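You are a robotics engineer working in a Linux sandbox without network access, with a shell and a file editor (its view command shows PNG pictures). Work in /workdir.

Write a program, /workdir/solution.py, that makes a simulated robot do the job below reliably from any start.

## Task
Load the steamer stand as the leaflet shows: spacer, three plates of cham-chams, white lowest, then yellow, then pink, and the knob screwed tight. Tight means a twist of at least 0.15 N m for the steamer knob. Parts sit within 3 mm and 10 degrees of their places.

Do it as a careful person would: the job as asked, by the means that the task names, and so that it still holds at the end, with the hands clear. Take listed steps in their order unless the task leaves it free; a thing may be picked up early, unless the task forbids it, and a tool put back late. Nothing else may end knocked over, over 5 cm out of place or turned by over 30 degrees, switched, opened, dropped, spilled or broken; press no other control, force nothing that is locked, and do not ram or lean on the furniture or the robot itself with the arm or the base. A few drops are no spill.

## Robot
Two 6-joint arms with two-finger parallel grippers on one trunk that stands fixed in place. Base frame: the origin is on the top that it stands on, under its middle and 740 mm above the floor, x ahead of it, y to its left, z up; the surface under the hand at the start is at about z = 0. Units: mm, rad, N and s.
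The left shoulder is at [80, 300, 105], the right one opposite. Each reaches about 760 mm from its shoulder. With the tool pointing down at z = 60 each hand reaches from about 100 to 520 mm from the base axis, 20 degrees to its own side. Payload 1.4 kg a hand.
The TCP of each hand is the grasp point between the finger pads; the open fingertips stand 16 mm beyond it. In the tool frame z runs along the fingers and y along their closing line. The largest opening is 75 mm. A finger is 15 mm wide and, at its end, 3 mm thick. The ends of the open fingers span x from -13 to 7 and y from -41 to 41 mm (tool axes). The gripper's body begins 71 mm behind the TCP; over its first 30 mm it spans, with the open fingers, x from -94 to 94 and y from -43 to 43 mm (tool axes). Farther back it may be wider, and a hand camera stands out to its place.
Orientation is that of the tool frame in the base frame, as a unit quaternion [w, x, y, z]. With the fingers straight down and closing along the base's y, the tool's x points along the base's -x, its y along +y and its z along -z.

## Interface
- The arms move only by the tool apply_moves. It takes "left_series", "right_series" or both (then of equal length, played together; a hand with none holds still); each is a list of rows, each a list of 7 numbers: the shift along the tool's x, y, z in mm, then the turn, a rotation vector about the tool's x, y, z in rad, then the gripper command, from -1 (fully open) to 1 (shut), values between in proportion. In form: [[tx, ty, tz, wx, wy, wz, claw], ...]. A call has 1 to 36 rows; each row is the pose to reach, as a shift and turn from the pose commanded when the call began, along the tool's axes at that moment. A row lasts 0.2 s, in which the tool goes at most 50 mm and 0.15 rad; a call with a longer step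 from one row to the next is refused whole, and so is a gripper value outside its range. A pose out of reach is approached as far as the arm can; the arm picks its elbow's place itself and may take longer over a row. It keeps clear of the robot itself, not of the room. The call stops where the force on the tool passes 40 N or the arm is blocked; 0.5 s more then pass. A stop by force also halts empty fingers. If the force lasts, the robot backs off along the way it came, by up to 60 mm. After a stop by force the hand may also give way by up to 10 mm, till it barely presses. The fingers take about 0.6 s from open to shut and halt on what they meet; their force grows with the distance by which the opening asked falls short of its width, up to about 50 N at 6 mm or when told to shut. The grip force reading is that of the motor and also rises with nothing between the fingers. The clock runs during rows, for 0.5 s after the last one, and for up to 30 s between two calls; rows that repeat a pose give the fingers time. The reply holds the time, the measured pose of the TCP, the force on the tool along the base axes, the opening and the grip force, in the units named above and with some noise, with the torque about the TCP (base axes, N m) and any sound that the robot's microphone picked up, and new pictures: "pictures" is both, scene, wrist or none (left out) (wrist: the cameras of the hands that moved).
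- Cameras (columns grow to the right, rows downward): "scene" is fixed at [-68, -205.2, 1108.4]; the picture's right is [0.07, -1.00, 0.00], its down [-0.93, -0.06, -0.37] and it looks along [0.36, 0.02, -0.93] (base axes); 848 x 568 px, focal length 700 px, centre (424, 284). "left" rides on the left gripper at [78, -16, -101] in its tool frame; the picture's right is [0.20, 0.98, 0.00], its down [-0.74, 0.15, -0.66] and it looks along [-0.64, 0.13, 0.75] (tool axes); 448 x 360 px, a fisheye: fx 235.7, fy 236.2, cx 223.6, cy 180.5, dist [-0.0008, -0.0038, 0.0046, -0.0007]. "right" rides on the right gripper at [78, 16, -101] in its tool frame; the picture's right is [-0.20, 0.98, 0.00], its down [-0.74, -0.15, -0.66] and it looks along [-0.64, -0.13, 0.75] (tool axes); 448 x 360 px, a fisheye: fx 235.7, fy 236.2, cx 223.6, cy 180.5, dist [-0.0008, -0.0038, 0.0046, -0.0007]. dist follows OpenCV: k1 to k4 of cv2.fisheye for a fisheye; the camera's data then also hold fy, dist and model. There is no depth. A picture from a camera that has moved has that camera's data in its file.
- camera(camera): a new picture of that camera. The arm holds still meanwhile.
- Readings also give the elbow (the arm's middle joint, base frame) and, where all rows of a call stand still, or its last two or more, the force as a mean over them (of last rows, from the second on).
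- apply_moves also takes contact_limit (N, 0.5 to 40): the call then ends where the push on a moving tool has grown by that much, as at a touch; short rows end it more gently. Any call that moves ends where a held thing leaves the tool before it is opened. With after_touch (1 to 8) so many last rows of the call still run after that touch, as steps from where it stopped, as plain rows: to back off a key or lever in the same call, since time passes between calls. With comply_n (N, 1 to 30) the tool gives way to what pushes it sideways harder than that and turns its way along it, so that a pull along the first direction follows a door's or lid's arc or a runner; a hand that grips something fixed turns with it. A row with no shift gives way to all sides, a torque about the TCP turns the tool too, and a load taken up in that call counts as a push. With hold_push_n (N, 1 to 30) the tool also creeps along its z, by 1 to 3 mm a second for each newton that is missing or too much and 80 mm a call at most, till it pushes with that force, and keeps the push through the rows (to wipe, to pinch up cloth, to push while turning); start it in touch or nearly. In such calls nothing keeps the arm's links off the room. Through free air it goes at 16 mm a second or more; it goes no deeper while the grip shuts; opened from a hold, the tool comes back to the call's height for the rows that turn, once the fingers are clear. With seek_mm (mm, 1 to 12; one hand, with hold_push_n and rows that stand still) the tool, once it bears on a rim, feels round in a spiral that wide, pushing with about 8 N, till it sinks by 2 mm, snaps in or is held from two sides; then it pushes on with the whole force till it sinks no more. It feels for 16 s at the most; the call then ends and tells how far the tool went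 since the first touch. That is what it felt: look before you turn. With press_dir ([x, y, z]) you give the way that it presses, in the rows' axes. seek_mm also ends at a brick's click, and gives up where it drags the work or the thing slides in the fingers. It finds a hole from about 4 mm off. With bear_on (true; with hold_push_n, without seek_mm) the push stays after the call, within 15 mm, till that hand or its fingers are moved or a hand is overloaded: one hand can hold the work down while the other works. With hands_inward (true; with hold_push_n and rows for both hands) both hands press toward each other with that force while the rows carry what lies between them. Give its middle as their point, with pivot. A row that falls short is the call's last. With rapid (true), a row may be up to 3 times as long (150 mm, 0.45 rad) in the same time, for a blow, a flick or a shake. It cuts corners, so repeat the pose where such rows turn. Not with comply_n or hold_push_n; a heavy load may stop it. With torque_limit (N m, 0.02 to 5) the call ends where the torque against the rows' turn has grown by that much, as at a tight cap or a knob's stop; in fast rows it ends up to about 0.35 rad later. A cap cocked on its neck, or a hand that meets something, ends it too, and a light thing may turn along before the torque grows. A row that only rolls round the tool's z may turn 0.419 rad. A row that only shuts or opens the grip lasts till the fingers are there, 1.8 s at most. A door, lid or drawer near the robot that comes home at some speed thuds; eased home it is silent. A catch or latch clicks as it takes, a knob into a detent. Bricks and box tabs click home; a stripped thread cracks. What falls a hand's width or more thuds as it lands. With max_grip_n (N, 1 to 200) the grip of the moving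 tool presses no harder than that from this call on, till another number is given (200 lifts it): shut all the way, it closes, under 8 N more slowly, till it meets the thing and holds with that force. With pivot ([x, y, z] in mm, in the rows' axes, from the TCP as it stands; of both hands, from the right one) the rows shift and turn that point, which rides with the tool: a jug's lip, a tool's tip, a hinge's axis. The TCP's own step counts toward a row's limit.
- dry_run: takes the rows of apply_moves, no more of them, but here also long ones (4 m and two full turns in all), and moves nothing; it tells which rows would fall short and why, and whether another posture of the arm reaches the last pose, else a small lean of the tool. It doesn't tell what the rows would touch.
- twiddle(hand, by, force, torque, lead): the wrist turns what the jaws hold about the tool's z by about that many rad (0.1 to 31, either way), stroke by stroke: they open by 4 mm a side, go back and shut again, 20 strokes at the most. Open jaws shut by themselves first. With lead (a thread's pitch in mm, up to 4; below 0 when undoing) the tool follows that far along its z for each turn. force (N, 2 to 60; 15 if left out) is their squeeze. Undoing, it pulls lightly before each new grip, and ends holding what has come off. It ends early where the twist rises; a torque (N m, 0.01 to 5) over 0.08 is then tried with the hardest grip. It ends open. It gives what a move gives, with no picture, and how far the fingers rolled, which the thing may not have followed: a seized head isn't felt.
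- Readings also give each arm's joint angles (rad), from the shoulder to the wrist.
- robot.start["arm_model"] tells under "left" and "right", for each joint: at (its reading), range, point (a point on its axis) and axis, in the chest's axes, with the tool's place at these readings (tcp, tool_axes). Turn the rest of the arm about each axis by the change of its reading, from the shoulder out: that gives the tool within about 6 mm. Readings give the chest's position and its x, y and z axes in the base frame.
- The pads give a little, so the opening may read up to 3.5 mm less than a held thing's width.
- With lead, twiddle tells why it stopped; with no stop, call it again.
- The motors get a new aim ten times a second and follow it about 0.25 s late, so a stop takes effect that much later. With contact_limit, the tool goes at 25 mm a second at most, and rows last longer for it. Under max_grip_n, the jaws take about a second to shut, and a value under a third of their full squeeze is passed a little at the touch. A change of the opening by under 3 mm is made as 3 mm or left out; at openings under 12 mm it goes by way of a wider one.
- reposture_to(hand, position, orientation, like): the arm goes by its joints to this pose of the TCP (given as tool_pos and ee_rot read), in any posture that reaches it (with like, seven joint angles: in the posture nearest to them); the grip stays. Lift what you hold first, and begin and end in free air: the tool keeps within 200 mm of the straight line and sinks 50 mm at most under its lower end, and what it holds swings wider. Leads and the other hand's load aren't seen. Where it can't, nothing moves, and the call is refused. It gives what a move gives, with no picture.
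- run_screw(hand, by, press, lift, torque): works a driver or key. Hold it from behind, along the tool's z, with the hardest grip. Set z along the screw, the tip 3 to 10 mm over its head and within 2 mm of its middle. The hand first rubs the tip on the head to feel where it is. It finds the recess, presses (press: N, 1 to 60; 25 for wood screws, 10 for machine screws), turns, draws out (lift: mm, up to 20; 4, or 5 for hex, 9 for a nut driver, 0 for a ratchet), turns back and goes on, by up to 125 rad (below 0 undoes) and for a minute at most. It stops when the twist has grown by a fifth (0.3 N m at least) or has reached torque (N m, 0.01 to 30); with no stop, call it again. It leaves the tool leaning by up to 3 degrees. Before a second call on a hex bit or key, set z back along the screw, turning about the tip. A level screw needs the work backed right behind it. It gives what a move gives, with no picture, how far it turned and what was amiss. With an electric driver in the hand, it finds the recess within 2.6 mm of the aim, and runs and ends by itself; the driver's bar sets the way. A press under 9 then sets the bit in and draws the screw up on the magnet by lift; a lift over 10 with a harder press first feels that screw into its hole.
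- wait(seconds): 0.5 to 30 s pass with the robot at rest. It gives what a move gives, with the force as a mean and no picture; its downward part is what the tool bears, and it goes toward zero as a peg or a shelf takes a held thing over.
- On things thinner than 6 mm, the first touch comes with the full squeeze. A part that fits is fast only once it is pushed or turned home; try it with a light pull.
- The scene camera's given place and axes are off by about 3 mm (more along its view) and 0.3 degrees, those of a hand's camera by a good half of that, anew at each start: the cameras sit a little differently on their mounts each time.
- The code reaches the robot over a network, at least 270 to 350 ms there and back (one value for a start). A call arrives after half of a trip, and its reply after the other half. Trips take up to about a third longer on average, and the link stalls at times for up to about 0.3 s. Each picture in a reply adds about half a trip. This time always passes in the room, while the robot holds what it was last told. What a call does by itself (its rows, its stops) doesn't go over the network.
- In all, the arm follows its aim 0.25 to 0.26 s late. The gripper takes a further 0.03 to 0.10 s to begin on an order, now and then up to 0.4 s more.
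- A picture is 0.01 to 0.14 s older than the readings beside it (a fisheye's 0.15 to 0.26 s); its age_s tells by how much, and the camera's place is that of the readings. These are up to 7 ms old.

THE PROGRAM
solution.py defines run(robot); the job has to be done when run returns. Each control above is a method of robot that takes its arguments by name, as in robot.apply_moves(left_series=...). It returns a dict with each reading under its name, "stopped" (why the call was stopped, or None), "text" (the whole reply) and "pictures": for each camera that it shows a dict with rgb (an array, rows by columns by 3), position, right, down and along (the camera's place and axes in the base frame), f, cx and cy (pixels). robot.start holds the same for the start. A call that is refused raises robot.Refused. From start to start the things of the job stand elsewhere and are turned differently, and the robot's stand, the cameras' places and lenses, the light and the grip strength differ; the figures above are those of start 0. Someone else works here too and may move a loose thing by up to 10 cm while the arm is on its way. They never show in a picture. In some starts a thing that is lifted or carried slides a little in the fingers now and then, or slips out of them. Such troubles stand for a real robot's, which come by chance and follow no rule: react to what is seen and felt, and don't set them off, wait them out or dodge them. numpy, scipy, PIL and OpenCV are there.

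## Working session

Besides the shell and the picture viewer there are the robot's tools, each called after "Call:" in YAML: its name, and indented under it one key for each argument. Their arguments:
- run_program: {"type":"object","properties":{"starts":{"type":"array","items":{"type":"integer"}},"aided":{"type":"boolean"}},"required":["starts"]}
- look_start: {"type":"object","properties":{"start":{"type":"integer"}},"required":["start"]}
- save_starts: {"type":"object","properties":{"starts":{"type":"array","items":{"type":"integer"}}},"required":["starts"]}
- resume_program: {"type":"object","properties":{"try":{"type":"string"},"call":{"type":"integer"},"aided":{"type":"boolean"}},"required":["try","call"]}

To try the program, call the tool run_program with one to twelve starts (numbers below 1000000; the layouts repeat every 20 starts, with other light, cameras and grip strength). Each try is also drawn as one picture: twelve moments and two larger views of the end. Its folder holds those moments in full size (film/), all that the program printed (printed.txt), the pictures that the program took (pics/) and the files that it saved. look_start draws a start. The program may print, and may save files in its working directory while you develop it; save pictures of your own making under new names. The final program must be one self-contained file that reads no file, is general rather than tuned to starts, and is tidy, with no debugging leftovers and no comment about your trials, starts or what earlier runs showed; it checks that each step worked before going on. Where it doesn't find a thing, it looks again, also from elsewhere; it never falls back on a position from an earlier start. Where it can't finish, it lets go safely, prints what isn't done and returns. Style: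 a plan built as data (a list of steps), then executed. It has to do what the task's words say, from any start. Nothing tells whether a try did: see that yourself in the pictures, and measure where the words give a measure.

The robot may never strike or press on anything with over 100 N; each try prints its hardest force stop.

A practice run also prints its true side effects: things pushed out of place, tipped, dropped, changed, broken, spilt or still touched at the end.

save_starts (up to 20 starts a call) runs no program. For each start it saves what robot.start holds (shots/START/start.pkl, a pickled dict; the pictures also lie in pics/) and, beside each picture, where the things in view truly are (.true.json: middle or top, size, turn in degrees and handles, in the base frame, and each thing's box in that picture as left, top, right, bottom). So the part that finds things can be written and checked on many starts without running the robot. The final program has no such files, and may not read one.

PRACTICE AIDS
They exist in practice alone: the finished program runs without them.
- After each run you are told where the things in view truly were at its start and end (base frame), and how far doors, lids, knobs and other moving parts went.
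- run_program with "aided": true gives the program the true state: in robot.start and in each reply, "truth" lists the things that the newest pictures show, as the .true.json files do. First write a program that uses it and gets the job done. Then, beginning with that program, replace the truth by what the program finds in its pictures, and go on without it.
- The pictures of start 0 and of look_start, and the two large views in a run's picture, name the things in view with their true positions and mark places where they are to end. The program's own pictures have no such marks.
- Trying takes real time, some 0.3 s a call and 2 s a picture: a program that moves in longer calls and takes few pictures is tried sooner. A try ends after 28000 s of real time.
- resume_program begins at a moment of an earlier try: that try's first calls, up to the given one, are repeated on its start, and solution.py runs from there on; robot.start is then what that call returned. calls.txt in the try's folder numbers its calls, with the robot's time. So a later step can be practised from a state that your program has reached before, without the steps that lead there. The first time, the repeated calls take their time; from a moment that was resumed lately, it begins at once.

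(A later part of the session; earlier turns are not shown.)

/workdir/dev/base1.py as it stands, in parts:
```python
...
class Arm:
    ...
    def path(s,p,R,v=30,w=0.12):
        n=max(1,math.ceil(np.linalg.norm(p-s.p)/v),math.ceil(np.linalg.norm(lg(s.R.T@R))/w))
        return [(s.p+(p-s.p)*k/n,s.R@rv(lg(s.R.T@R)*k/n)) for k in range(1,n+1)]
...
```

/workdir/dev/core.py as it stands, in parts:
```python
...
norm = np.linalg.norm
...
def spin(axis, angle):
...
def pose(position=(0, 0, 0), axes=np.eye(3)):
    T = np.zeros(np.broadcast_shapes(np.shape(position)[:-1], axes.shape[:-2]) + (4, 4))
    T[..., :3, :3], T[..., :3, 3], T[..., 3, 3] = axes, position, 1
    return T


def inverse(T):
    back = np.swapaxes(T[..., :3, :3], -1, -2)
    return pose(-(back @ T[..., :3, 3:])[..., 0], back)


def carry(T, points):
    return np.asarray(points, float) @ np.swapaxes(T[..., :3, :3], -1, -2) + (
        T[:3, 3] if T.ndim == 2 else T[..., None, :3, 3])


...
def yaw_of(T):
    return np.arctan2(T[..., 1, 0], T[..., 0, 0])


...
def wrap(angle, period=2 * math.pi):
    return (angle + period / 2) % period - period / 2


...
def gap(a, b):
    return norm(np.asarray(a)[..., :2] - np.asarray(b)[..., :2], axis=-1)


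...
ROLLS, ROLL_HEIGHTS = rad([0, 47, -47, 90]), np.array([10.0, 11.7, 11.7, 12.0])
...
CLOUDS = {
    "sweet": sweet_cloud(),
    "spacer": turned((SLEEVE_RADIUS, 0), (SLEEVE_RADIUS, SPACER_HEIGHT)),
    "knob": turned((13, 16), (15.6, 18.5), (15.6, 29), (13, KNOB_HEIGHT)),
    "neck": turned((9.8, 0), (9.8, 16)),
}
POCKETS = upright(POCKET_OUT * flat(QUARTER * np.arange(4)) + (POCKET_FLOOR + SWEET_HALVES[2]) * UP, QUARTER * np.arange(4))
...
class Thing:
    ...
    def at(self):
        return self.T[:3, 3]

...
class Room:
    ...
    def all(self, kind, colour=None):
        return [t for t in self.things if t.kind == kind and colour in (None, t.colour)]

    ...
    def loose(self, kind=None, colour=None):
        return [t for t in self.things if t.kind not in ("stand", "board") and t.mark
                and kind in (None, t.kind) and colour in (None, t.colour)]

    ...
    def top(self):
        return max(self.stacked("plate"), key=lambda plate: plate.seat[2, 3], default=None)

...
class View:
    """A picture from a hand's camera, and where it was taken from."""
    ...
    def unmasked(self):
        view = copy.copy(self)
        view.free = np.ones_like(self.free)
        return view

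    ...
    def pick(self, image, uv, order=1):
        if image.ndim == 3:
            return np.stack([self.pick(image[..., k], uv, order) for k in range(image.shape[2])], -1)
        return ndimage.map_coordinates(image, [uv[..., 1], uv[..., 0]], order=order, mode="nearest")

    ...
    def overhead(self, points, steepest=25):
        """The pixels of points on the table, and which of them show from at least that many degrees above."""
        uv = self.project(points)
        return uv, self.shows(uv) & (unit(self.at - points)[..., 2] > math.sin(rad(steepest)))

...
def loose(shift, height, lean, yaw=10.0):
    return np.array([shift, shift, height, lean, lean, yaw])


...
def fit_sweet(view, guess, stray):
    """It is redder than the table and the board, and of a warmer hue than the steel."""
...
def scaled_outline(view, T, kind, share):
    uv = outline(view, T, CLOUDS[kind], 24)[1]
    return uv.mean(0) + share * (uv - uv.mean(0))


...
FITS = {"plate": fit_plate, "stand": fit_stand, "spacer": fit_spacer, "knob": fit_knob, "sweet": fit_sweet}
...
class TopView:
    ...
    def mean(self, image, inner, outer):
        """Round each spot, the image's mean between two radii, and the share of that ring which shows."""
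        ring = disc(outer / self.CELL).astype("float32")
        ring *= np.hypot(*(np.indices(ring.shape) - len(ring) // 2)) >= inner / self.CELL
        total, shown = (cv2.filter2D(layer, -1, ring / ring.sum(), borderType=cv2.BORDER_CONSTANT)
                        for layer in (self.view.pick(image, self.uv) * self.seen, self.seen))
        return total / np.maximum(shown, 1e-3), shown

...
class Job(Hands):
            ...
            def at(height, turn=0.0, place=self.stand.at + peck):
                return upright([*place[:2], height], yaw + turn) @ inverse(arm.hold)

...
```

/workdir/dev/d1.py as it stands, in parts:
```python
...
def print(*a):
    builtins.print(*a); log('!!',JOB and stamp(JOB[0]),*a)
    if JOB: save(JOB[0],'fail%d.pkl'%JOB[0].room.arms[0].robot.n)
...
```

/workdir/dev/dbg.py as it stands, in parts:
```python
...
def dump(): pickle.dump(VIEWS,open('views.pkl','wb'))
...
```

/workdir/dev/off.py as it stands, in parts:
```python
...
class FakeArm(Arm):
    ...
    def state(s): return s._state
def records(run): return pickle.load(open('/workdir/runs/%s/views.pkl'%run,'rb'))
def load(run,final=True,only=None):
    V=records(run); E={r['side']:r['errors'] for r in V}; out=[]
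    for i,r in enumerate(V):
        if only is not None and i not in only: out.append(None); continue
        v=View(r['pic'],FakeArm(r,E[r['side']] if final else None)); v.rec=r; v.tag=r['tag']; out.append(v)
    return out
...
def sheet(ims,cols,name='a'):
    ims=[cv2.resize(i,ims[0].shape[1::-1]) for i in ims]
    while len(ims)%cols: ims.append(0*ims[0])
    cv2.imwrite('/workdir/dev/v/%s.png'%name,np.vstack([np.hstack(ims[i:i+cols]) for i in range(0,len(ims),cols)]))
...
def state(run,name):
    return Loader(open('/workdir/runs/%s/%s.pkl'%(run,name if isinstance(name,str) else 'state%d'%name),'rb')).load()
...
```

```bash
cd /workdir/runs; grep -v "^   down\|^   height\|opening\|in hand" 035_start41/log.txt | cut -c1-230 | sed -n '/== 8/,$p' | tail -n +14; grep -h "pocket" 035_start{41,52,56}/log.txt | tr '\n' ' '
```

```text
[563 v130 t1345] take right knob at [ 489. -809.   -0.]  h-3 t50 b0 -> [ 260. -208.    0.] h-47 t50 b0 w32 cost 7.3 RELAY
   [568] stops so far: 3 stopped in row 5 (right hand): the arm was blocked (hand on something outside); the commanded pose is now the measured one
!! [569 v131 t1354] set the knob on the stud: the right hand was held up
[572 v131 t1358] take right knob at [ 490. -809.   -0.]  h-3 t50 b0 -> [ 260. -208.    0.] h-47 t50 b0 w32 cost 7.4 RELAY
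   [578] stops so far: 4 stopped in row 3 (right hand): the arm was blocked (hand on something outside); the commanded pose is now the measured one
   [582] stops so far: 5 stopped in row 1 (right hand): the arm was blocked (hand on something outside); the commanded pose is now the measured one
   [584] stops so far: 6 stopped in row 1 (right hand): the arm was blocked (hand on something outside); the commanded pose is now the measured one
!! [585 v132 t1376] set the knob on the stud: the hand cannot get down to the knob
[588 v132 t1379] take right knob at [ 491. -809.   -0.]  h-3 t50 b0 -> [ 260. -208.    0.] h-62 t50 b0 w32 cost 7.5 RELAY
   [594] stops so far: 7 stopped in row 3 (right hand): the arm was blocked (hand on something outside); the commanded pose is now the measured one
   [597] stops so far: 8 stopped in row 1 (right hand): the arm was blocked (hand on something outside); the commanded pose is now the measured one
   [599] stops so far: 9 stopped in row 1 (right hand): the arm was blocked (hand on something outside); the commanded pose is now the measured one
   [601] stops so far: 10 stopped in row 1 (right hand): the arm was blocked (hand on something outside); the commanded pose is now the measured one
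!! [602 v133 t1399] set the knob on the stud: the hand cannot get down to the knob
!! [605 v133 t1403] set the knob on the stud: no way to take hold of the knob
[618 v138 t1428] take right knob at [ 489. -809.   -0.]  h-3 t50 b0 -> [ 260. -208.    0.] h-62 t50 b0 w32 cost 7.3 RELAY
   [622] stops so far: 11 stopped in row 5 (right hand): the arm was blocked (hand on something outside); the commanded pose is now the measured one
!! [623 v139 t1438] set the knob on the stud: the right hand was held up
!! [626 v139 t1441] set the knob on the stud: no way to take hold of the knob
!! [639 v144 t1464] set the knob on the stud: no way to take hold of the knob
[644 v145 t1472] take right knob at [ 512. -746.    0.]  h15 t50 b0 -> [ 260. -208.    0.] h-40 t50 b0 w32 cost 6.0 RELAY
!! [656 v146 t1492] set the knob on the stud: the grip on the knob failed
[659 v146 t1495] take right knob at [ 513. -746.    0.]  h15 t50 b0 -> [ 260. -208.    0.] h-40 t50 b0 w32 cost 6.0 RELAY
!! [668 v147 t1511] set the knob on the stud: the grip on the knob failed
[671 v147 t1514] take right knob at [ 513. -746.    0.]  h15 t50 b0 -> [ 260. -208.    0.] h-55 t50 b0 w32 cost 6.0 RELAY
!! [683 v148 t1533] set the knob on the stud: the grip on the knob failed
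[686 v148 t1537] take right knob at [ 513. -747.    0.]  h15 t50 b0 -> [ 260. -208.    0.] h-55 t50 b0 w32 cost 6.0 RELAY
!! [695 v149 t1552] set the knob on the stud: the grip on the knob failed
[698 v149 t1556] take right knob at [ 513. -746.    0.]  h15 t50 b0 -> [ 260. -208.    0.] h-40 t50 b0 w32 cost 6.0 RELAY
!! [711 v150 t1577] set the knob on the stud: the grip on the knob failed
[714 v150 t1581] take right knob at [ 513. -746.    0.]  h15 t50 b0 -> [ 260. -208.    0.] h-40 t50 b0 w32 cost 6.0 RELAY
!! [717 v151 t1585] set the knob on the stud: the knob lies otherwise than thought
[719 v151 t1587] take right knob at [ 513. -755.   -0.]  h15 t50 b0 -> [ 260. -208.    0.] h-55 t50 b0 w32 cost 6.0 RELAY
!! [725 v153 t1597] set the knob on the stud: the knob lies otherwise than thought
!! [725 v153 t1597] STUCK too many setbacks
   pocket 3 [ 1.3  0.9 -1.2] y0 t1    pocket 2 [-0.8  0.1 -0.2] y1 t1    pocket 1 [ 0.1 -1.   0.8] y1 t1    pocket 0 [ 1.2 -0.1 -0.2] y0 t1    pocket 0 [0.3 0.2 0.8] y0 t1    pocket 2 [ 1.3  0.1 -1.2] y-1 t1    pocket 1 [ 1.2 -0.9 -0.2] y0 t1    pocket 3 [ 0.3  0.2 -0.2] y0 t1    pocket 3 [0.3 0.2 0.8] y0 t1    pocket 2 [ 1.4  1.1 -0.2] y0 t1    pocket 0 [ 1.2 -0.9 -0.2] y-2 t1    pocket 0 [ 0.1 -0.3 -1.2] y0 t2    pocket 1 [ 0.1 -0.3  0.8] y-2 t2    pocket 2 [1.  0.1 1.8] y0 t2    pocket 3 [ 1.4 -0.8 -0.2] y-2 t2    pocket 3 [-0.8  0.1 -1.2] y0 t2    pocket 1 [-2.2 -1.6  2.8] y2 t47    pocket 2 [-0.4 -0.8 -0.2] y0 t2    pocket 0 [ 0.5 -0.4 -0.2] y1 t2    pocket 1 [ 1.   0.1 -1.2] y1 t2    pocket 3 [-1.7 -1.1  0.8] y3 t2    pocket 2 [ 1.9  0.5 -0.2] y1 t2    pocket 1 [-0.  -0.8 -1.2] y1 t2    pocket 0 [ 0.   1.2 -0.2] y-2 t2    pocket 3 [-1.   0.2  1.8] y-1 t2    pocket 2 [0.  0.2 0.8] y-5 t2 !! [463 v99 t1087] lay the yellow cham-chams in it: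 a yellow cham-cham does not sit in its pocket !! [488 v102 t1132] lay the yellow cham-chams in it: a yellow cham-cham does not sit in its pocket    pocket 0 [ 0.   0.2 -0.2] y0 t2    pocket 1 [0.  0.2 1.8] y1 t2    pocket 3 [ 2.   0.2 -1.2] y0 t2    pocket 2 [ 0.   0.2 -0.2] y1 t2    pocket 3 [-1.   1.2 -0.2] y0 t2    pocket 1 [ 1.  -0.8 -0.2] y0 t2    pocket 2 [-0.  -1.8  1.8] y-1 t2 
```

```bash
cd /workdir/dev; cat > t76.py <<'EOF'
exec(open('/workdir/dev/off.py').read())
ALL=pickle.load(open('alltruth.pkl','rb'))
for l in range(20): print(l,[t['centre'][:2] for t in ALL[l] if 'knob' in t['name']],[t['centre'][:2] for t in ALL[l] if 'stand' in t['name']],end='; ')
R=records('035_start41'); print()
prev=None
for i,r in enumerate(R[:132]):
    k=[t[2][:3,3].round() for t in r['things'] if t[0]=='knob']; kk=[t['centre'] for t in r['truth'] or [] if 'knob' in t['name']]
    if str(k)[:12]!=prev or (kk and i<50): print(i,r['tag'],r['side'],k,kk)
    prev=str(k)[:12]
EOF
python3 t76.py; grep -v "^   down\|^   height\|opening\|in hand" ../runs/035_start41/log.txt | cut -c1-200 | head -32
```

```text
0 [] [[359.0, -126.0]]; 1 [] [[356.0, 259.0]]; 2 [] [[343.0, 70.0]]; 3 [[247.0, 158.0]] [[406.0, 89.0]]; 4 [] [[387.0, -105.0]]; 5 [] [[359.0, 69.0]]; 6 [] [[331.0, 65.0]]; 7 [] [[423.0, -16.0]]; 8 [] [[359.0, 75.0]]; 9 [] [[354.0, 199.0]]; 10 [] [[401.0, 303.0]]; 11 [] [[378.0, 86.0]]; 12 [] [[358.0, 237.0]]; 13 [] [[405.0, -116.0]]; 14 [] [[322.0, 77.0]]; 15 [] [[345.0, 98.0]]; 16 [] [[383.0, 380.0]]; 17 [] [[186.0, -143.0]]; 18 [] [[369.0, -119.0]]; 19 [] [[390.0, 380.0]]; 
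0 g/find_discs right [] []
40 g/take left [array([ 489., -809.,   -0.])] []
56 g/sight_stack left [array([ 488., -809.,   -0.])] []
73 g/take left [array([ 489., -809.,   -0.])] []
131 g/take right [array([ 490., -809.,   -0.])] []
== 0 [0 v0 t0] find the parts
== 1 [96 v40 t310] put the spacer on the stand
[96 v40 t310] take left spacer at [146. 312.   0.]  h41 t-25 b0 -> [208. 312.   0.] h78 t-25 b0 w18 cost 12.3 RELAY
   v42 put [207.4 312.6   0. ] [0. 0. 0. 0.] TRUE [207. 311.   0.] y162 t0
[116 v43 t352] take left spacer at [207. 313.   0.]  h66 t40 b0 -> [356. 259. 149.] h5 t40 b0 w18 cost 2.8
[128 v46 t385] stack [356.3 258.8  -0.5] y-2 TRUE [356. 259.   0.] y-91 t0
[147 v49 t424] stack [356.1 259.4  -0. ] y-81 TRUE [356. 259.   0.] y-91 t0
== 2 [147 v49 t424] clear the space round the stand
[147 v49 t424] take left white cham-cham at [383. 165.  10.] [   0.  -10. -100.  -61.] h34 t-0 b-8 -> [390. 104.  22.] h30 t-0 b-8 w24 cost 0.6 RELAY
   v51 put [389.6 104.3  22. ] [ 25.  -6.  -4. -13.] TRUE [388. 103.  22.] y180 t0
== 3 [166 v52 t461] put plate 1 on the stand
[170 v54 t477] stack [356.2 259.4  -0.2] y-81 TRUE [356. 259.   0.] y-91 t0
[170 v54 t477] take left plate at [208. 446.   0.]  h31 t45 b0 -> [356. 259. 150.] h-20 t45 b0 w18 cost 1.4
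[197 v58 t546] stack [361.2 254.4   0.1] y-84 TRUE [360. 254.  35.] y-174 t2
== 4 [197 v58 t546] lay the white cham-chams in it
[197 v58 t546] take left white cham-cham at [239. 242.  10.] [  0. -84. -43. -66.] h-66 t-8 b0 -> [357. 300.  48.] h95 t-8 b0 w24 cost 0.0
[219 v63 t601] take left white cham-cham at [491. 288.  10.] [0. 0. 0. 0.] h113 t-8 b0 -> [366. 209.  48.] h-68 t-8 b0 w24 cost 0.2
!! [229 v67 t634] lay the white cham-chams in it: the white cham-cham is not where it was
[245 v73 t675] take left white cham-cham at [182. 199.  10.] [  0. -21. -25. -43.] h105 t-8 b0 -> [366. 209.  48.] h-68 t-8 b0 w24 cost 0.1
[261 v76 t717] take left white cham-cham at [390. 104.  22.] [  0. -36. -31. -58.] h30 t8 b8 -> [407. 259.  49.] h13 t8 b8 w24 cost 0.4
[280 v79 t751] take left white cham-cham askew at [497.  52.  16.] [0. 0. 0. 0.] h2 t16 b0 -> [442. 104.  22.] h72 t16 b0 w24 cost 4.7 RELAY
   v81 put [441.7  99.4  22. ] [ 25.  -7. -11. -18.] TRUE [440.  98.  22.] y-133 t0
[298 v82 t784] take left white cham-cham at [442.  99.  22.] [  0. -32. -36. -43.] h76 t40 b0 -> [315. 250.  49.] h17 t40 b0 w24 cost 1.2
   pocket 3 [ 1.3  0.9 -1.2] y0 t1
   pocket 2 [-0.8  0.1 -0.2] y1 t1
   pocket 1 [ 0.1 -1.   0.8] y1 t1
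   pocket 0 [ 1.2 -0.1 -0.2] y0 t1
== 5 [317 v85 t818] put plate 2 on the stand
[322 v87 t840] stack [361.3 254.4   0.4] y-85 TRUE [361. 255.  35.] y-175 t1
[322 v87 t840] take left plate at [553. 456.   0.]  h-21 t35 b0 -> [361. 254. 150.] h-39 t35 b0 w18 cost 0.1
[346 v91 t893] stack [360.7 254.3   0.1] y-84 TRUE [360. 254.  75.] y-84 t1
== 6 [346 v91 t893] lay the yellow cham-chams in it
```

```bash
cd /workdir/dev; cat > t77.py <<'EOF'
exec(open('/workdir/dev/off.py').read())
R=records('035_start41')
print([(i,r['side'][0]) for i,r in enumerate(R[:41])])
V=load('035_start41',only=range(40))
ims=[]
for v in V[:40]:
    im=(255*(v.lens['rgb']/255.)**.8).astype('uint8')[::-1,::-1,::-1].copy(); cv2.putText(im,'%d %s'%(len(ims),v.at.round()),(3,20),0,.7,(0,255,255),2); ims.append(cv2.resize(im,None,fx=.55,fy=.55,interpolation=cv2.INTER_AREA))
sheet(ims,8)
EOF
python3 t77.py
```

```text
[(0, 'r'), (1, 'r'), (2, 'r'), (3, 'r'), (4, 'r'), (5, 'r'), (6, 'l'), (7, 'l'), (8, 'l'), (9, 'l'), (10, 'l'), (11, 'l'), (12, 'l'), (13, 'l'), (14, 'r'), (15, 'r'), (16, 'r'), (17, 'r'), (18, 'r'), (19, 'l'), (20, 'l'), (21, 'l'), (22, 'l'), (23, 'l'), (24, 'l'), (25, 'l'), (26, 'r'), (27, 'l'), (28, 'r'), (29, 'l'), (30, 'l'), (31, 'r'), (32, 'r'), (33, 'r'), (34, 'r'), (35, 'l'), (36, 'r'), (37, 'r'), (38, 'r'), (39, 'r'), (40, 'l')]
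```

View /workdir/dev/v/a.png

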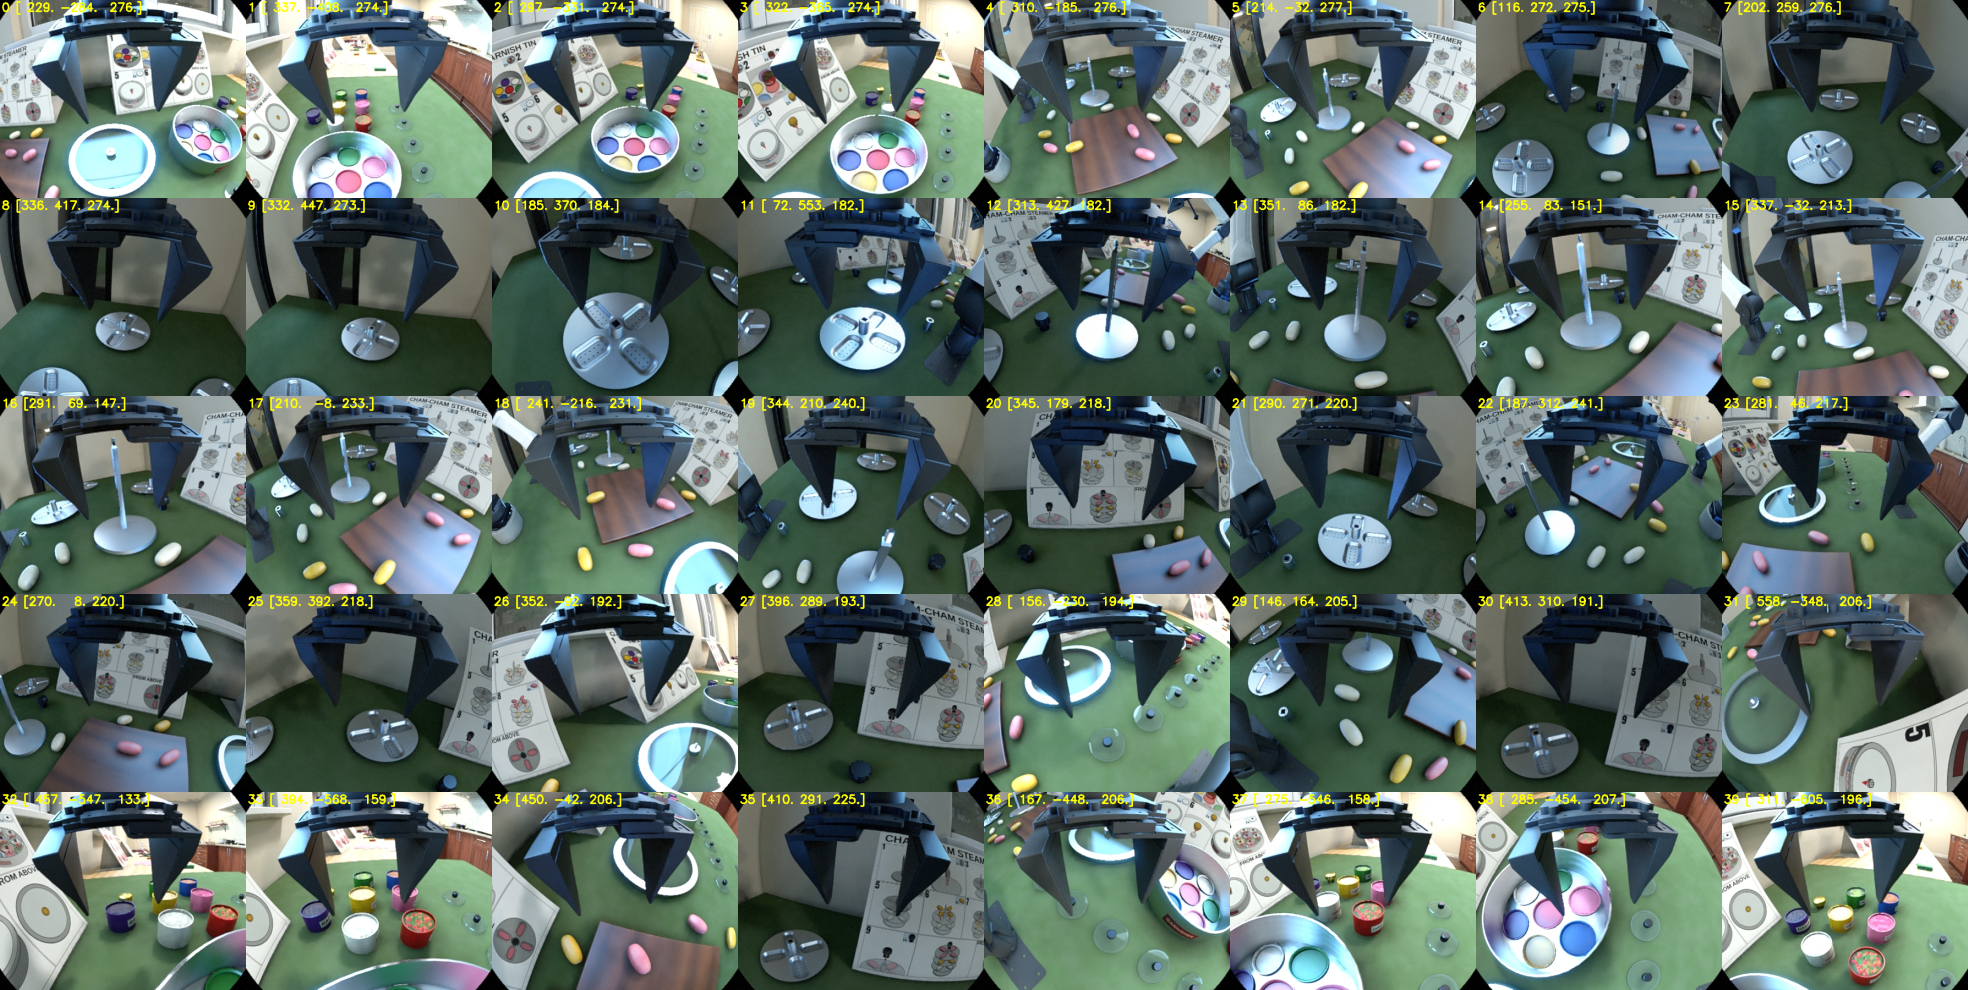

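View /workdir/runs/035_start41/film.png

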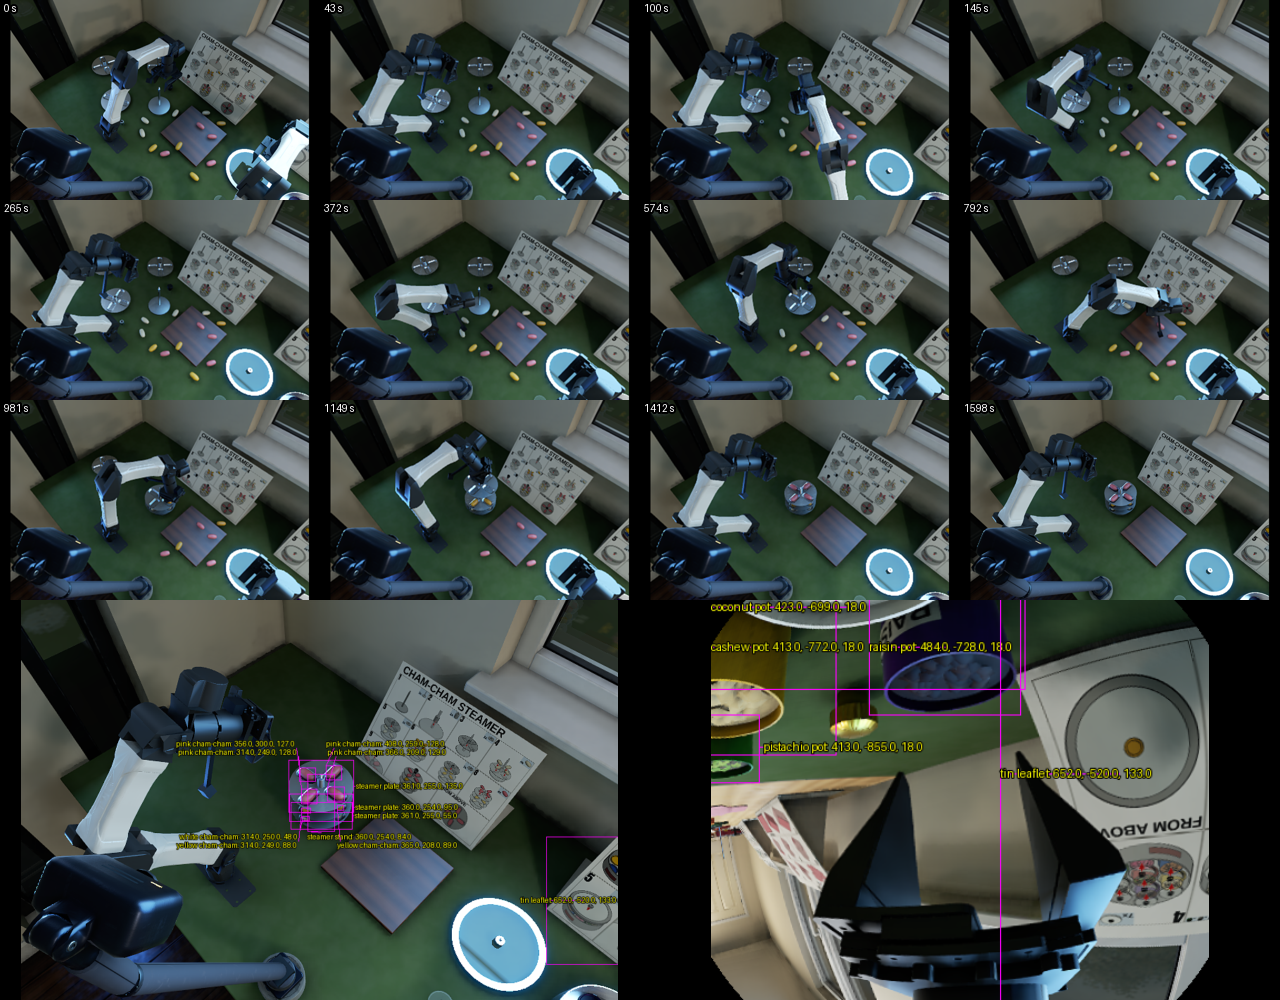

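```bash
cd /workdir/dev; cat > t78.py <<'EOF'
exec(open('/workdir/dev/off.py').read())
import glob,os
S={'sweet':[],'knob':[]}
for run in ['035_start41','035_start52','035_start56','035_start59','032_start21','032_start36','032_start32']+[os.path.basename(p) for p in sorted(glob.glob('../runs/02[789]_*'))]:
    try: R=records(run)
    except Exception: continue
    n=min(len(R),45); V=load(run,only=range(n))
    fin=R[n-1]['things']
    for i,v in enumerate(V[:n]):
        for kind,colour,T,seat in fin:
            if kind in S and seat is None and norm(v.at-T[:3,3])<420:
                uv,sh=v.overhead(carry(T,CLOUDS[kind]),25)
                if sh.mean()<.99: continue
                f=FITS[kind](v,T,loose(7,2,0.03))
                if not f or gap(f.at,T[:3,3])>6: continue
                inner=np.median(v.pick(v.logs,scaled_outline(v,f.T,kind,.6)),0); ar=np.median(v.pick(v.logs,scaled_outline(v,f.T,kind,1.6 if kind=='sweet' else 2.2)),0)
                S[kind].append((run,i,colour,T[:3,3].round(),f.plain,inner-ar,np.median(v.pick(v.warm,scaled_outline(v,f.T,kind,.6)))))
pickle.dump(S,open('s78.pkl','wb'))
for kind in S:
    A=S[kind]; print(kind,len(A)); d=np.array([a[5][0] for a in A])
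    print(' red diff',np.quantile(d,[0,.002,.01,.05,.5,.95,.99,1]),' warm',np.quantile([a[6] for a in A],[0,.01,.05,.5,.95,.99,1]))
    for k in np.argsort(d*(1 if kind=='sweet' else -1))[:10]: print('  ',*A[k])
EOF
python3 t78.py
```

```text
sweet 759
 red diff [-0.31 -0.14  0.13  0.48  1.1   1.42  1.54  1.83]  warm [-1.2  -1.11 -0.58  0.27  1.65  1.87  2.  ]
   027_start22 11 yellow [346. -82.  22.] True [-0.31 -0.57 -1.4 ] 0.99716294
   027_start22 30 yellow [346. -82.  22.] True [-0.25 -0.51 -1.37] 1.1846555
   032_start32 42 yellow [446.  92.  24.] False [-0.03 -0.07 -0.25] -0.09209448
   027_start20 40 white [ 414. -716.   10.] False [-0.01 -0.02  0.  ] -0.63554406
   027_start22 19 yellow [ 289. -230.   22.] True [ 0.04 -0.05 -0.92] 1.4058087
   035_start52 29 white [364. 100.  24.] True [ 0.07 -0.04 -0.21] -0.24321675
   032_start32 39 white [364. 101.  24.] True [ 0.09  0.02 -0.08] -0.4497206
   035_start52 39 pink [363.  25.  22.] True [ 0.13 -0.26 -0.14] 0.3994885
   032_start32 43 white [364. 101.  24.] True [ 0.13  0.04 -0.07] -0.46229577
   027_start23 41 white [430. -78.  21.] False [0.19 0.23 0.09] -0.78102636
knob 68
 red diff [-0.88 -0.87 -0.87 -0.82 -0.59  0.25  0.86  1.15]  warm [-2.66 -2.63 -1.95 -1.6  -1.08 -0.25  1.13]
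   027_start20 21 None [386.   9.   0.] False [1.15 0.91 1.24] -0.9269156
   035_start41 39 None [ 489. -809.   -0.] True [0.72 0.41 0.23] 1.1293693
   027_start20 1 None [386.   9.   0.] False [0.47 0.57 1.09] -2.373853
   027_start23 23 None [248. 158.   0.] True [0.31 0.1  0.66] -1.235692
   032_start21 15 None [477. 297.   0.] True [0.14 0.31 1.03] -2.6565104
   032_start21 3 None [477. 297.   0.] True [0.01 0.25 0.99] -2.617262
   027_start22 11 None [239.  77.   0.] True [ 0.   -0.04  0.46] -1.9901221
   027_start23 37 None [248. 158.   0.] True [-0.06 -0.15  0.47] -1.2440435
   027_start23 14 None [248. 158.   0.] True [-0.25 -0.29  0.37] -1.0218786
   027_start23 29 None [248. 158.   0.] True [-0.25 -0.31  0.25] -1.1407288
```

```bash
cd /workdir/runs; sed -n '/== 6/,/== 7/p' 035_start52/log.txt | cut -c1-200;  sed -n '/== 6/,/== 7/p' 035_start56/log.txt | grep -v "down\|opening"| cut -c1-200; grep -B3 "on its side\|not where" 035_start5[26]/log.txt | cut -c1-200
```

```text
== 6 [317 v72 t792] lay the yellow cham-chams in it
[317 v72 t792] take left yellow cham-cham at [207. 146.  10.] [  0. -40. -49. -54.] h74 t16 b0 -> [402. 217.  88.] h-10 t16 b0 w24 cost 0.2
   down [-0.2  0.5 -0.1]
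   opening 23.9 6.6
   v73 in hand [-0.2  0.2  0.1  6.  -1.9 -1.7] 23.9 est [402. 216. 137.] TRUE [401. 216. 138.] y-24 t0
   down [ 0.5  0.3 -0.2]
[338 v76 t830] take left yellow cham-cham at [446.  92.  22.] [  0. -48. -64. -42.] h8 t16 b0 -> [318. 254.  88.] h-14 t16 b0 w24 cost 0.2
   down [ 0.1 -0.1 -0.4]
   opening 23.6 6.6
   v77 in hand [ 0.1  0.1  0.9  2.6 -1.9 -0.9] 23.6 est [319. 254. 135.] TRUE [318. 255. 136.] y-24 t0
   down [-0.1 -0.5 -0.5]
[357 v79 t863] take left yellow cham-cham at [186. -17.  10.] [  0. -52. -45. -83.] h38 t8 b-8 -> [378. 277.  88.] h70 t8 b-8 w24 cost 0.4
   down [ 0.4 -0.3  0.5]
   opening 24.5 4.2
   v80 in hand [-0.2  0.2 -0.1  1.5 -2.4 -0.3] 24.5 est [373. 281. 135.] TRUE [373. 281. 136.] y-113 t0
   down [0.4 0.6 0.8]
[380 v83 t907] take left yellow cham-cham askew at [231.  81.  12.] [0. 0. 0. 0.] h-57 t-0 b8 -> [208.  78.  10.] h101 t-0 b8 w24 cost 3.9 RELAY
   down [ 0.3 -1.  -1.2]
   opening 23.2 3.5
   v84 in hand [-0.4  0.3  0.5  1.3 -2.8 -1.7] 23.2 est [213.  75.  55.] TRUE [213.  75.  54.] y-135 t46
   down [-0.2 -0.2  0.3]
   v85 put [208.7  79.   10. ] [ 24. -20.   0. -14.] TRUE [208.  78.  12.] y-137 t47
[402 v86 t956] take left yellow cham-cham at [209.  79.  10.] [  0. -44. -24. -38.] h-81 t-0 b8 -> [341. 193.  88.] h-93 t-0 b8 w24 cost 0.4
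   down [-0.1  0.1  0.2]
   opening 23.2 6.8
   v87 in hand [-1.2  0.6  1.3 24.8 -6.5  3.6] 23.2 est [335. 194. 135.] TRUE [335. 196. 138.] y-114 t46
   down [ 0.3  0.  -0.5]
   pocket 3 [-0.8  0.1 -1.2] y0 t2
   pocket 1 [-2.2 -1.6  2.8] y2 t47
   pocket 2 [-0.4 -0.8 -0.2] y0 t2
   pocket 0 [ 0.5 -0.4 -0.2] y1 t2
== 7 [424 v91 t1010] put plate 3 on the stand
== 6 [361 v79 t863] lay the yellow cham-chams in it
[361 v79 t863] take left yellow cham-cham at [442. 184.  22.] [  0. -43. -44. -45.] h-72 t16 b0 -> [428. 381.  88.] h-12 t16 b0 w24 cost 0.2
   v80 in hand [-0.6  0.2 -2.1 -4.2 -1.9  2.8] 23.8 est [429. 380. 136.] TRUE [429. 379. 135.] y1 t0
[383 v84 t912] take left yellow cham-cham at [512. 317.  10.] [   0. -109.  -20.  -41.] h71 t16 b0 -> [336. 379.  88.] h-15 t16 b0 w24 cost 0.2
   v85 in hand [ 0.5  0.3  0.5 -1.1 -1.2  1.4] 23.8 est [335. 380. 137.] TRUE [335. 379. 137.] y1 t0
[401 v87 t945] take left yellow cham-cham at [419. 111.  22.] [  0. -47. -43. -42.] h-40 t16 b0 -> [382. 426.  88.] h70 t16 b0 w24 cost 0.4
   v88 in hand [ 0.6  0.2 -0.8 -0.  -0.2  0.1] 23.8 est [381. 425. 137.] TRUE [382. 424. 136.] y-89 t0
[420 v91 t987] take left yellow cham-cham askew at [508. 221.  11.] [0. 0. 0. 0.] h-107 t-24 b-8 -> [442. 182.  22.] h77 t-24 b-8 w24 cost 4.6 RELAY
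   v92 in hand [ 0.4  0.2  0.5  2.3 -2.1  1.5] 23.8 est [435. 186.  66.] TRUE [435. 185.  64.] y-121 t3
   v93 put [443.1 183.   22. ] [ 25.  -1.  -5. -12.] TRUE [443. 182.  22.] y-120 t0
[440 v94 t1036] take left yellow cham-cham at [443. 183.  22.] [  0. -26. -30. -37.] h-103 t-0 b8 -> [383. 334.  88.] h-95 t-0 b8 w24 cost 0.4
   v95 in hand [-0.8  0.4  0.6  2.5 -3.6 -0. ] 24.1 est [378. 332. 133.] TRUE [378. 332. 134.] y-89 t0
!! [463 v99 t1087] lay the yellow cham-chams in it: a yellow cham-cham does not sit in its pocket
[465 v99 t1090] take left yellow cham-cham askew at [381. 336.  89.] [  0. -28. -47. -54.] h-95 t-8 b0 -> [234. 364.  10.] h-80 t-8 b0 w24 cost 13.1 RELAY
   v100 in hand [ 0.5  0.3 -0.1  2.5 -8.1  1.5] 23.8 est [234. 364.  57.] TRUE [234. 364.  58.] y-60 t1
   v101 put [233.5 362.9  10. ] [ 25.  -1.  -5. -20.] TRUE [234. 363.  10.] y-60 t0
!! [488 v102 t1132] lay the yellow cham-chams in it: a yellow cham-cham does not sit in its pocket
[490 v102 t1135] take left yellow cham-cham askew at [335. 380.  88.] [   0. -117.  -35.  -59.] h-15 t16 b0 -> [234. 442.  10.] h66 t16 b0 w24 cost 12.7 RELAY
   [501] heard: thud stopped in row 11 (left hand): the held thing left the tool; the commanded pose is now the measured one
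!! [502 v103 t1159] lay the yellow cham-chams in it: the left arm was held up on its way
[510 v105 t1175] take left yellow cham-cham at [233. 363.  10.] [  0. -27. -32. -63.] h100 t16 b0 -> [337. 379.  88.] h-15 t16 b0 w24 cost 0.2
   v106 in hand [ 0.5  0.3  0.4 -3.  -1.   1.7] 23.8 est [337. 378. 135.] TRUE [338. 378. 136.] y-179 t0
[530 v110 t1220] take left yellow cham-cham at [224. 418.  10.] [  0. -22. -16. -24.] h21 t-0 b8 -> [383. 334.  88.] h-95 t-0 b8 w24 cost 0.4
   v111 in hand [-0.9  0.3  1.  -2.2 -3.6  0.5] 24.4 est [377. 332. 134.] TRUE [377. 332. 134.] y-89 t1
   pocket 0 [ 0.   0.2 -0.2] y0 t2
   pocket 1 [0.  0.2 1.8] y1 t2
   pocket 3 [ 2.   0.2 -1.2] y0 t2
   pocket 2 [ 0.   0.2 -0.2] y1 t2
== 7 [548 v113 t1258] put plate 3 on the stand
035_start52/log.txt-[156 v40 t423] stack [360.3 234.3   0.1] y-24 TRUE [360. 236.  35.] y66 t2
035_start52/log.txt-== 4 [156 v40 t423] lay the white cham-chams in it
035_start52/log.txt-[156 v40 t423] take left white cham-cham at [301.  21.  22.] [  0. -31. -66. -37.] h-6 t-0 b8 -> [342. 192.  48.] h-93 t-0 b8 w24 cost 0.4
035_start52/log.txt:!! [165 v44 t452] lay the white cham-chams in it: the white cham-cham is not where it was
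--
035_start56/log.txt-   v64 put [389.6  53.1  22. ] [ 21.   0.  -2. -20.] TRUE [388.  52.  24.] y-132 t47
035_start56/log.txt-[272 v65 t681] take left white cham-cham at [390.  53.  22.] [  0. -21. -22. -41.] h85 t40 b0 -> [337. 379.  48.] h-15 t40 b0 w24 cost 1.3
035_start56/log.txt-   down [ 0.3 -0.1 -0.2]
035_start56/log.txt:!! [281 v66 t698] lay the white cham-chams in it: the white cham-cham lies on its side
```

```bash
cd /workdir/dev; cat > t79.py <<'EOF'
exec(open('/workdir/dev/off.py').read())
def show(run,name):
    job=state(run,name); room=job.room; top=room.top
    for t in room.all('sweet'):
        if t.seats and t.at[2]>top.at[2]:
            o=[]
            for s in t.seats:
                X=inverse(top.seat)@s; k=gap(POCKETS[:,:3,3],X[:3,3]).argmin(); D=inverse(POCKETS[k])@X; o.append('(%.1f %.1f %.1f y%.0f)'%(*D[:3,3],np.degrees(wrap(yaw_of(D),math.pi))))
            print(run[-2:],name,'k%d'%k,*o)
if __name__=='__main__':
  for run in ('035_start52','035_start59'):
    for k in (5,7,9): show(run,k)
  for n in ('fail463','fail488'): show('035_start56',n)
EOF
python3 t79.py; grep -h -A2 "take.*cham" ../runs/035_*/log.txt | grep "opening" | awk '{print $2}' | sort -n | tr '\n' ' '; echo; grep -h "in hand" ../runs/03[25]_*/log.txt ../runs/02[7-9]_*/log.txt | sed 's/\[/ /g;s/\]/ /g' | awk '$10>19 && $10<27 {print $NF,$10,$7}' | sort | awk '{a[$1]=a[$1]" "$2"/"$3} END{for(k in a) print k,substr(a[k],1,900)}'
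```

```text
52 5 k2 (-0.3 -1.2 0.1 y-3)
52 5 k0 (-0.1 -0.3 0.0 y-2) (0.7 -0.0 0.0 y-2) (0.9 0.1 0.0 y-2)
52 5 k1 (0.5 -0.1 -0.0 y-0)
52 5 k3 (0.9 -0.3 0.1 y0) (0.9 0.2 0.3 y1) (1.0 0.1 0.2 y0)
52 7 k1 (-0.6 -0.3 -0.0 y-1) (-0.3 0.1 -0.0 y-0)
52 7 k0 (-0.0 -0.5 0.0 y-1) (0.0 -0.2 0.0 y-0) (0.2 -0.4 0.0 y-0) (0.0 0.2 -0.0 y0) (-0.3 0.4 0.0 y0) (-0.1 -0.8 0.0 y-2) (0.9 -0.9 0.0 y-4) (0.2 -0.6 0.0 y-3)
52 7 k3 (-2.2 -1.3 -0.0 y-0) (-4.8 0.6 0.0 y6) (-1.5 0.6 0.1 y1)
52 7 k2 (0.2 -1.5 0.1 y2) (0.2 -0.9 0.1 y0) (0.2 -0.8 0.1 y1) (0.3 -1.0 0.0 y1) (0.3 -1.5 0.1 y0) (0.3 -2.3 0.1 y-0) (0.0 -2.0 0.0 y-2) (0.2 -2.2 0.1 y-0)
52 9 k2 (1.4 -1.0 0.1 y1) (1.4 -0.5 0.1 y1) (1.5 -0.7 0.1 y1) (1.8 -0.7 0.0 y1) (1.5 -0.4 0.0 y0)
52 9 k3 (-2.1 -0.4 0.1 y3) (-2.2 -0.3 0.0 y3) (-2.2 -0.5 0.3 y3) (-2.1 -0.4 0.3 y3) (-3.0 -0.4 0.0 y3)
52 9 k0 (0.3 1.3 0.0 y-2)
52 9 k1 (1.1 1.5 0.0 y2) (0.1 1.1 0.0 y2) (0.4 0.9 0.1 y2) (-0.5 -0.3 0.0 y2)
59 5 k1 (1.2 0.7 0.1 y-1) (1.1 0.9 0.1 y-1) (1.2 1.2 0.1 y-1) (1.6 1.0 0.0 y-1)
59 5 k2 (-0.8 -0.9 0.1 y1)
59 5 k0 (-0.7 -0.3 0.1 y1) (-0.8 -0.2 0.2 y1) (-0.8 -0.0 0.2 y1) (-0.9 0.5 0.1 y1)
59 5 k3 (1.2 -0.5 0.1 y-1)
59 7 k3 (-0.8 -1.2 -0.0 y1)
59 7 k1 (0.4 -0.6 -0.0 y-1) (0.8 -0.9 0.0 y0) (0.7 -0.6 0.0 y-0)
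59 7 k0 (-0.6 -0.3 0.0 y-2) (-0.3 0.3 0.1 y-1) (-0.3 4.2 0.1 y4) (-0.4 -0.3 0.1 y-2) (-0.3 -0.1 0.0 y-2) (-0.6 -0.2 0.1 y-2)
59 7 k2 (0.2 1.5 0.0 y-2) (-0.2 1.7 0.0 y-1) (-0.4 5.7 -0.0 y4) (0.6 0.9 0.0 y-3) (0.8 1.6 -0.0 y-2) (-0.3 1.0 0.0 y-3) (-0.4 1.3 0.0 y-3) (-0.1 0.5 0.1 y-2) (0.0 0.8 0.1 y-2)
59 9 k1 (1.0 0.9 0.0 y1)
59 9 k3 (-0.4 0.9 0.1 y1) (-0.3 1.1 0.0 y1)
59 9 k2 (0.8 0.0 0.0 y-2) (0.5 0.5 0.1 y-1) (0.5 0.2 0.2 y-1) (0.5 -0.1 0.1 y-1) (0.2 0.6 0.0 y-1) (0.2 0.5 0.1 y-0) (0.6 -0.1 0.1 y-1)
59 9 k0 (0.5 -0.3 0.0 y0) (-0.1 -0.4 0.0 y-2) (-0.0 -0.2 0.0 y-2) (-0.1 -0.3 0.1 y-1)
56 fail463 k1 (-0.2 0.0 0.0 y-1) (-0.1 0.9 0.0 y0) (-0.1 0.9 0.0 y0) (-0.1 1.3 0.1 y1) (-0.8 6.1 -0.0 y6) (-0.7 0.5 -0.0 y-1)
56 fail463 k0 (-2.0 -2.7 0.3 y-1) (-1.9 -2.7 0.3 y-1) (-2.7 -2.1 0.3 y0)
56 fail463 k3 (0.8 -1.1 0.1 y0) (0.7 -0.8 -0.0 y3) (0.7 -1.0 -0.0 y2) (1.2 3.1 0.1 y5) (1.3 -2.2 0.1 y-1) (1.2 -2.1 0.1 y-1)
56 fail463 k2 (1.2 -0.2 -0.1 y-0) (1.7 0.4 -0.0 y-1)
56 fail488 k1 (-0.2 0.0 0.0 y-1) (-0.1 0.9 0.0 y0) (-0.1 0.9 0.0 y0) (-0.1 1.3 0.1 y1) (-0.8 6.1 -0.0 y6) (-0.7 0.5 -0.0 y-1) (-0.3 0.7 0.0 y-0)
56 fail488 k3 (0.8 -1.1 0.1 y0) (0.7 -0.8 -0.0 y3) (0.7 -1.0 -0.0 y2) (1.2 3.1 0.1 y5) (1.3 -2.2 0.1 y-1) (1.2 -2.1 0.1 y-1) (1.3 -2.3 0.1 y-1)
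56 fail488 k2 (1.2 -0.2 -0.1 y-0) (1.7 0.4 -0.0 y-1)
19.7 23.2 23.2 23.2 23.5 23.5 23.5 23.5 23.5 23.6 23.6 23.6 23.6 23.6 23.6 23.6 23.8 23.8 23.8 23.8 23.8 23.8 23.8 23.8 23.8 23.8 23.8 23.8 23.8 23.8 23.8 23.8 23.8 23.8 23.8 23.8 23.8 23.8 23.8 23.8 23.9 23.9 24.0 24.1 24.1 24.1 24.1 24.2 24.2 24.2 24.2 24.4 24.4 24.4 24.4 24.5 24.5 24.5 24.5 24.5 24.5 24.5 24.5 24.6 24.7 24.8 38.4 45.5 45.6 45.6 45.6 
t5  23.8/-0.
t6  23.8/-2.2
t180  23.8/2.4
t9  23.7/0.6
t13  24.5/5.7
t14  23.6/3.8
t0  23.5/-1.6 23.5/-2.7 23.5/0.3 23.5/1.7 23.6/-1.8 23.6/-2. 23.6/1.7 23.6/2. 23.6/2.6 23.7/-0.5 23.7/-2. 23.7/-2.1 23.7/1.9 23.8/-0. 23.8/-0. 23.8/-0.2 23.8/-0.8 23.8/-1.1 23.8/-1.6 23.8/-1.6 23.8/-1.6 23.8/-2. 23.8/-2.4 23.8/-2.4 23.8/-2.4 23.8/-3. 23.8/-3.3 23.8/-3.6 23.8/-4.2 23.8/-5.3 23.8/-9. 23.8/-9.9 23.8/0.3 23.8/0.5 23.8/0.7 23.8/1.6 23.8/1.8 23.8/2.5 23.8/2.9 23.8/4.2 23.8/4.8 23.8/4.8 23.8/5.2 23.8/5.3 23.8/6.5 23.9/6. 24.0/-1.2 24.1/-2.8 24.1/2.5 24.1/3.1 24.2/-0.4 24.2/-0.7 24.2/0.5 24.2/0.7 24.2/0.8 24.3/3.5 24.4/-0. 24.4/-1.2 24.4/2. 24.5/-0.3 24.5/-0.5 24.5/0.1 24.5/1.5 24.5/1.5 24.5/1.8 24.5/5.8 24.8/-0.3
t90  19.7/0.
t45  23.2/11.2
t27  24.5/11.7 24.6/-2.6
t1  23.5/-2.5 23.5/-6. 23.5/4. 23.7/-0.7 23.7/3.5 23.8/-0.3 23.8/-2.3 23.8/-3.5 23.8/-3.6 23.8/0.3 23.8/1.1 23.8/2. 23.8/2.5 23.8/5.3 23.9/1.5 24.0/1.5 24.1/-2. 24.2/4.7 24.4/-2.2 24.4/0.2 24.5/-2.3 24.6/-1.7 24.7/3.1
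t46  23.2/1.3 23.2/24.8
t2  23.5/2.1 23.6/1.5 23.6/2.1 23.7/-4.5 23.7/1.2 23.8/-0.1 23.8/-3. 23.8/1.5 24.3/-1.1 24.4/2.
t179  24.2/5.2
t3  23.7/-0.5 23.8/2.3 23.8/5.6
t4  23.8/2.8
```

```bash
cd /workdir/dev; cat > t80.py <<'EOF'
exec(open('/workdir/dev/off.py').read())
import glob,os
rows=[]
for p in sorted(glob.glob('../runs/03[25]_*')+glob.glob('../runs/02[7-9]_*')):
    run=os.path.basename(p)
    try: R=records(run)
    except Exception: continue
    for i,r in enumerate(R):
        if r['held'] and r['held'][0]=='sweet' and ('inspect' in r['tag'] or 'set_down' in r['tag']) and 18<r['opening']<26:
            v=View(r['pic'],FakeArm(r)); G=v.tool@r['held'][2]
            c=[t for t in r['truth'] or [] if 'cham-cham' in t['name'] and norm(np.array(t['centre'])-G[:3,3])<15]
            if not c: continue
            sc=[]
            for roll in ROLLS:
                f=fit_sweet(v.unmasked(),G@pose((0,0,0),spin(0,roll)),np.array([1.5,1.5,2,.1,.1,.2])); sc.append(f.score if f else 0)
            rows.append((c[0].get('tilt',0),run[-2:],i,r['opening'],np.round(np.array(sc)-sc[0],1),round(sc[0])))
rows.sort(key=lambda r:abs(wrap(r[0],180)))
flat_=[r for r in rows if abs(wrap(r[0],180))<8]; d=np.array([r[4][1:].max() for r in flat_]); print(len(flat_),np.quantile(d,[.1,.5,.9,.97,1]))
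for r in rows[len(flat_):]: print(*r)
EOF
python3 t80.py
```

```text
102 [-6.99 -4.5  -1.3   0.7   2.5 ]
9 23 49 23.7 [  0.  -10.7  -8.5 -17.2] 40
13 32 116 24.5 [  0.   -5.1  -6.7 -13.8] 38
14 20 78 23.6 [ 0.  -1.7 -7.4  0. ] 27
27 20 85 24.6 [  0.  -24.5  -2.  -24.5] 25
27 41 80 24.5 [  0.  -32.5 -10.  -32.5] 33
45 56 63 23.2 [  0.    7.3   4.1 -10. ] 33
46 52 84 23.2 [  0.   -5.6   1.2 -10.7] 36
46 52 87 23.2 [ 0.  30.  37.2 35.3] 0
90 59 86 19.7 [ 0.  31.4 25.5 37. ] 0
```

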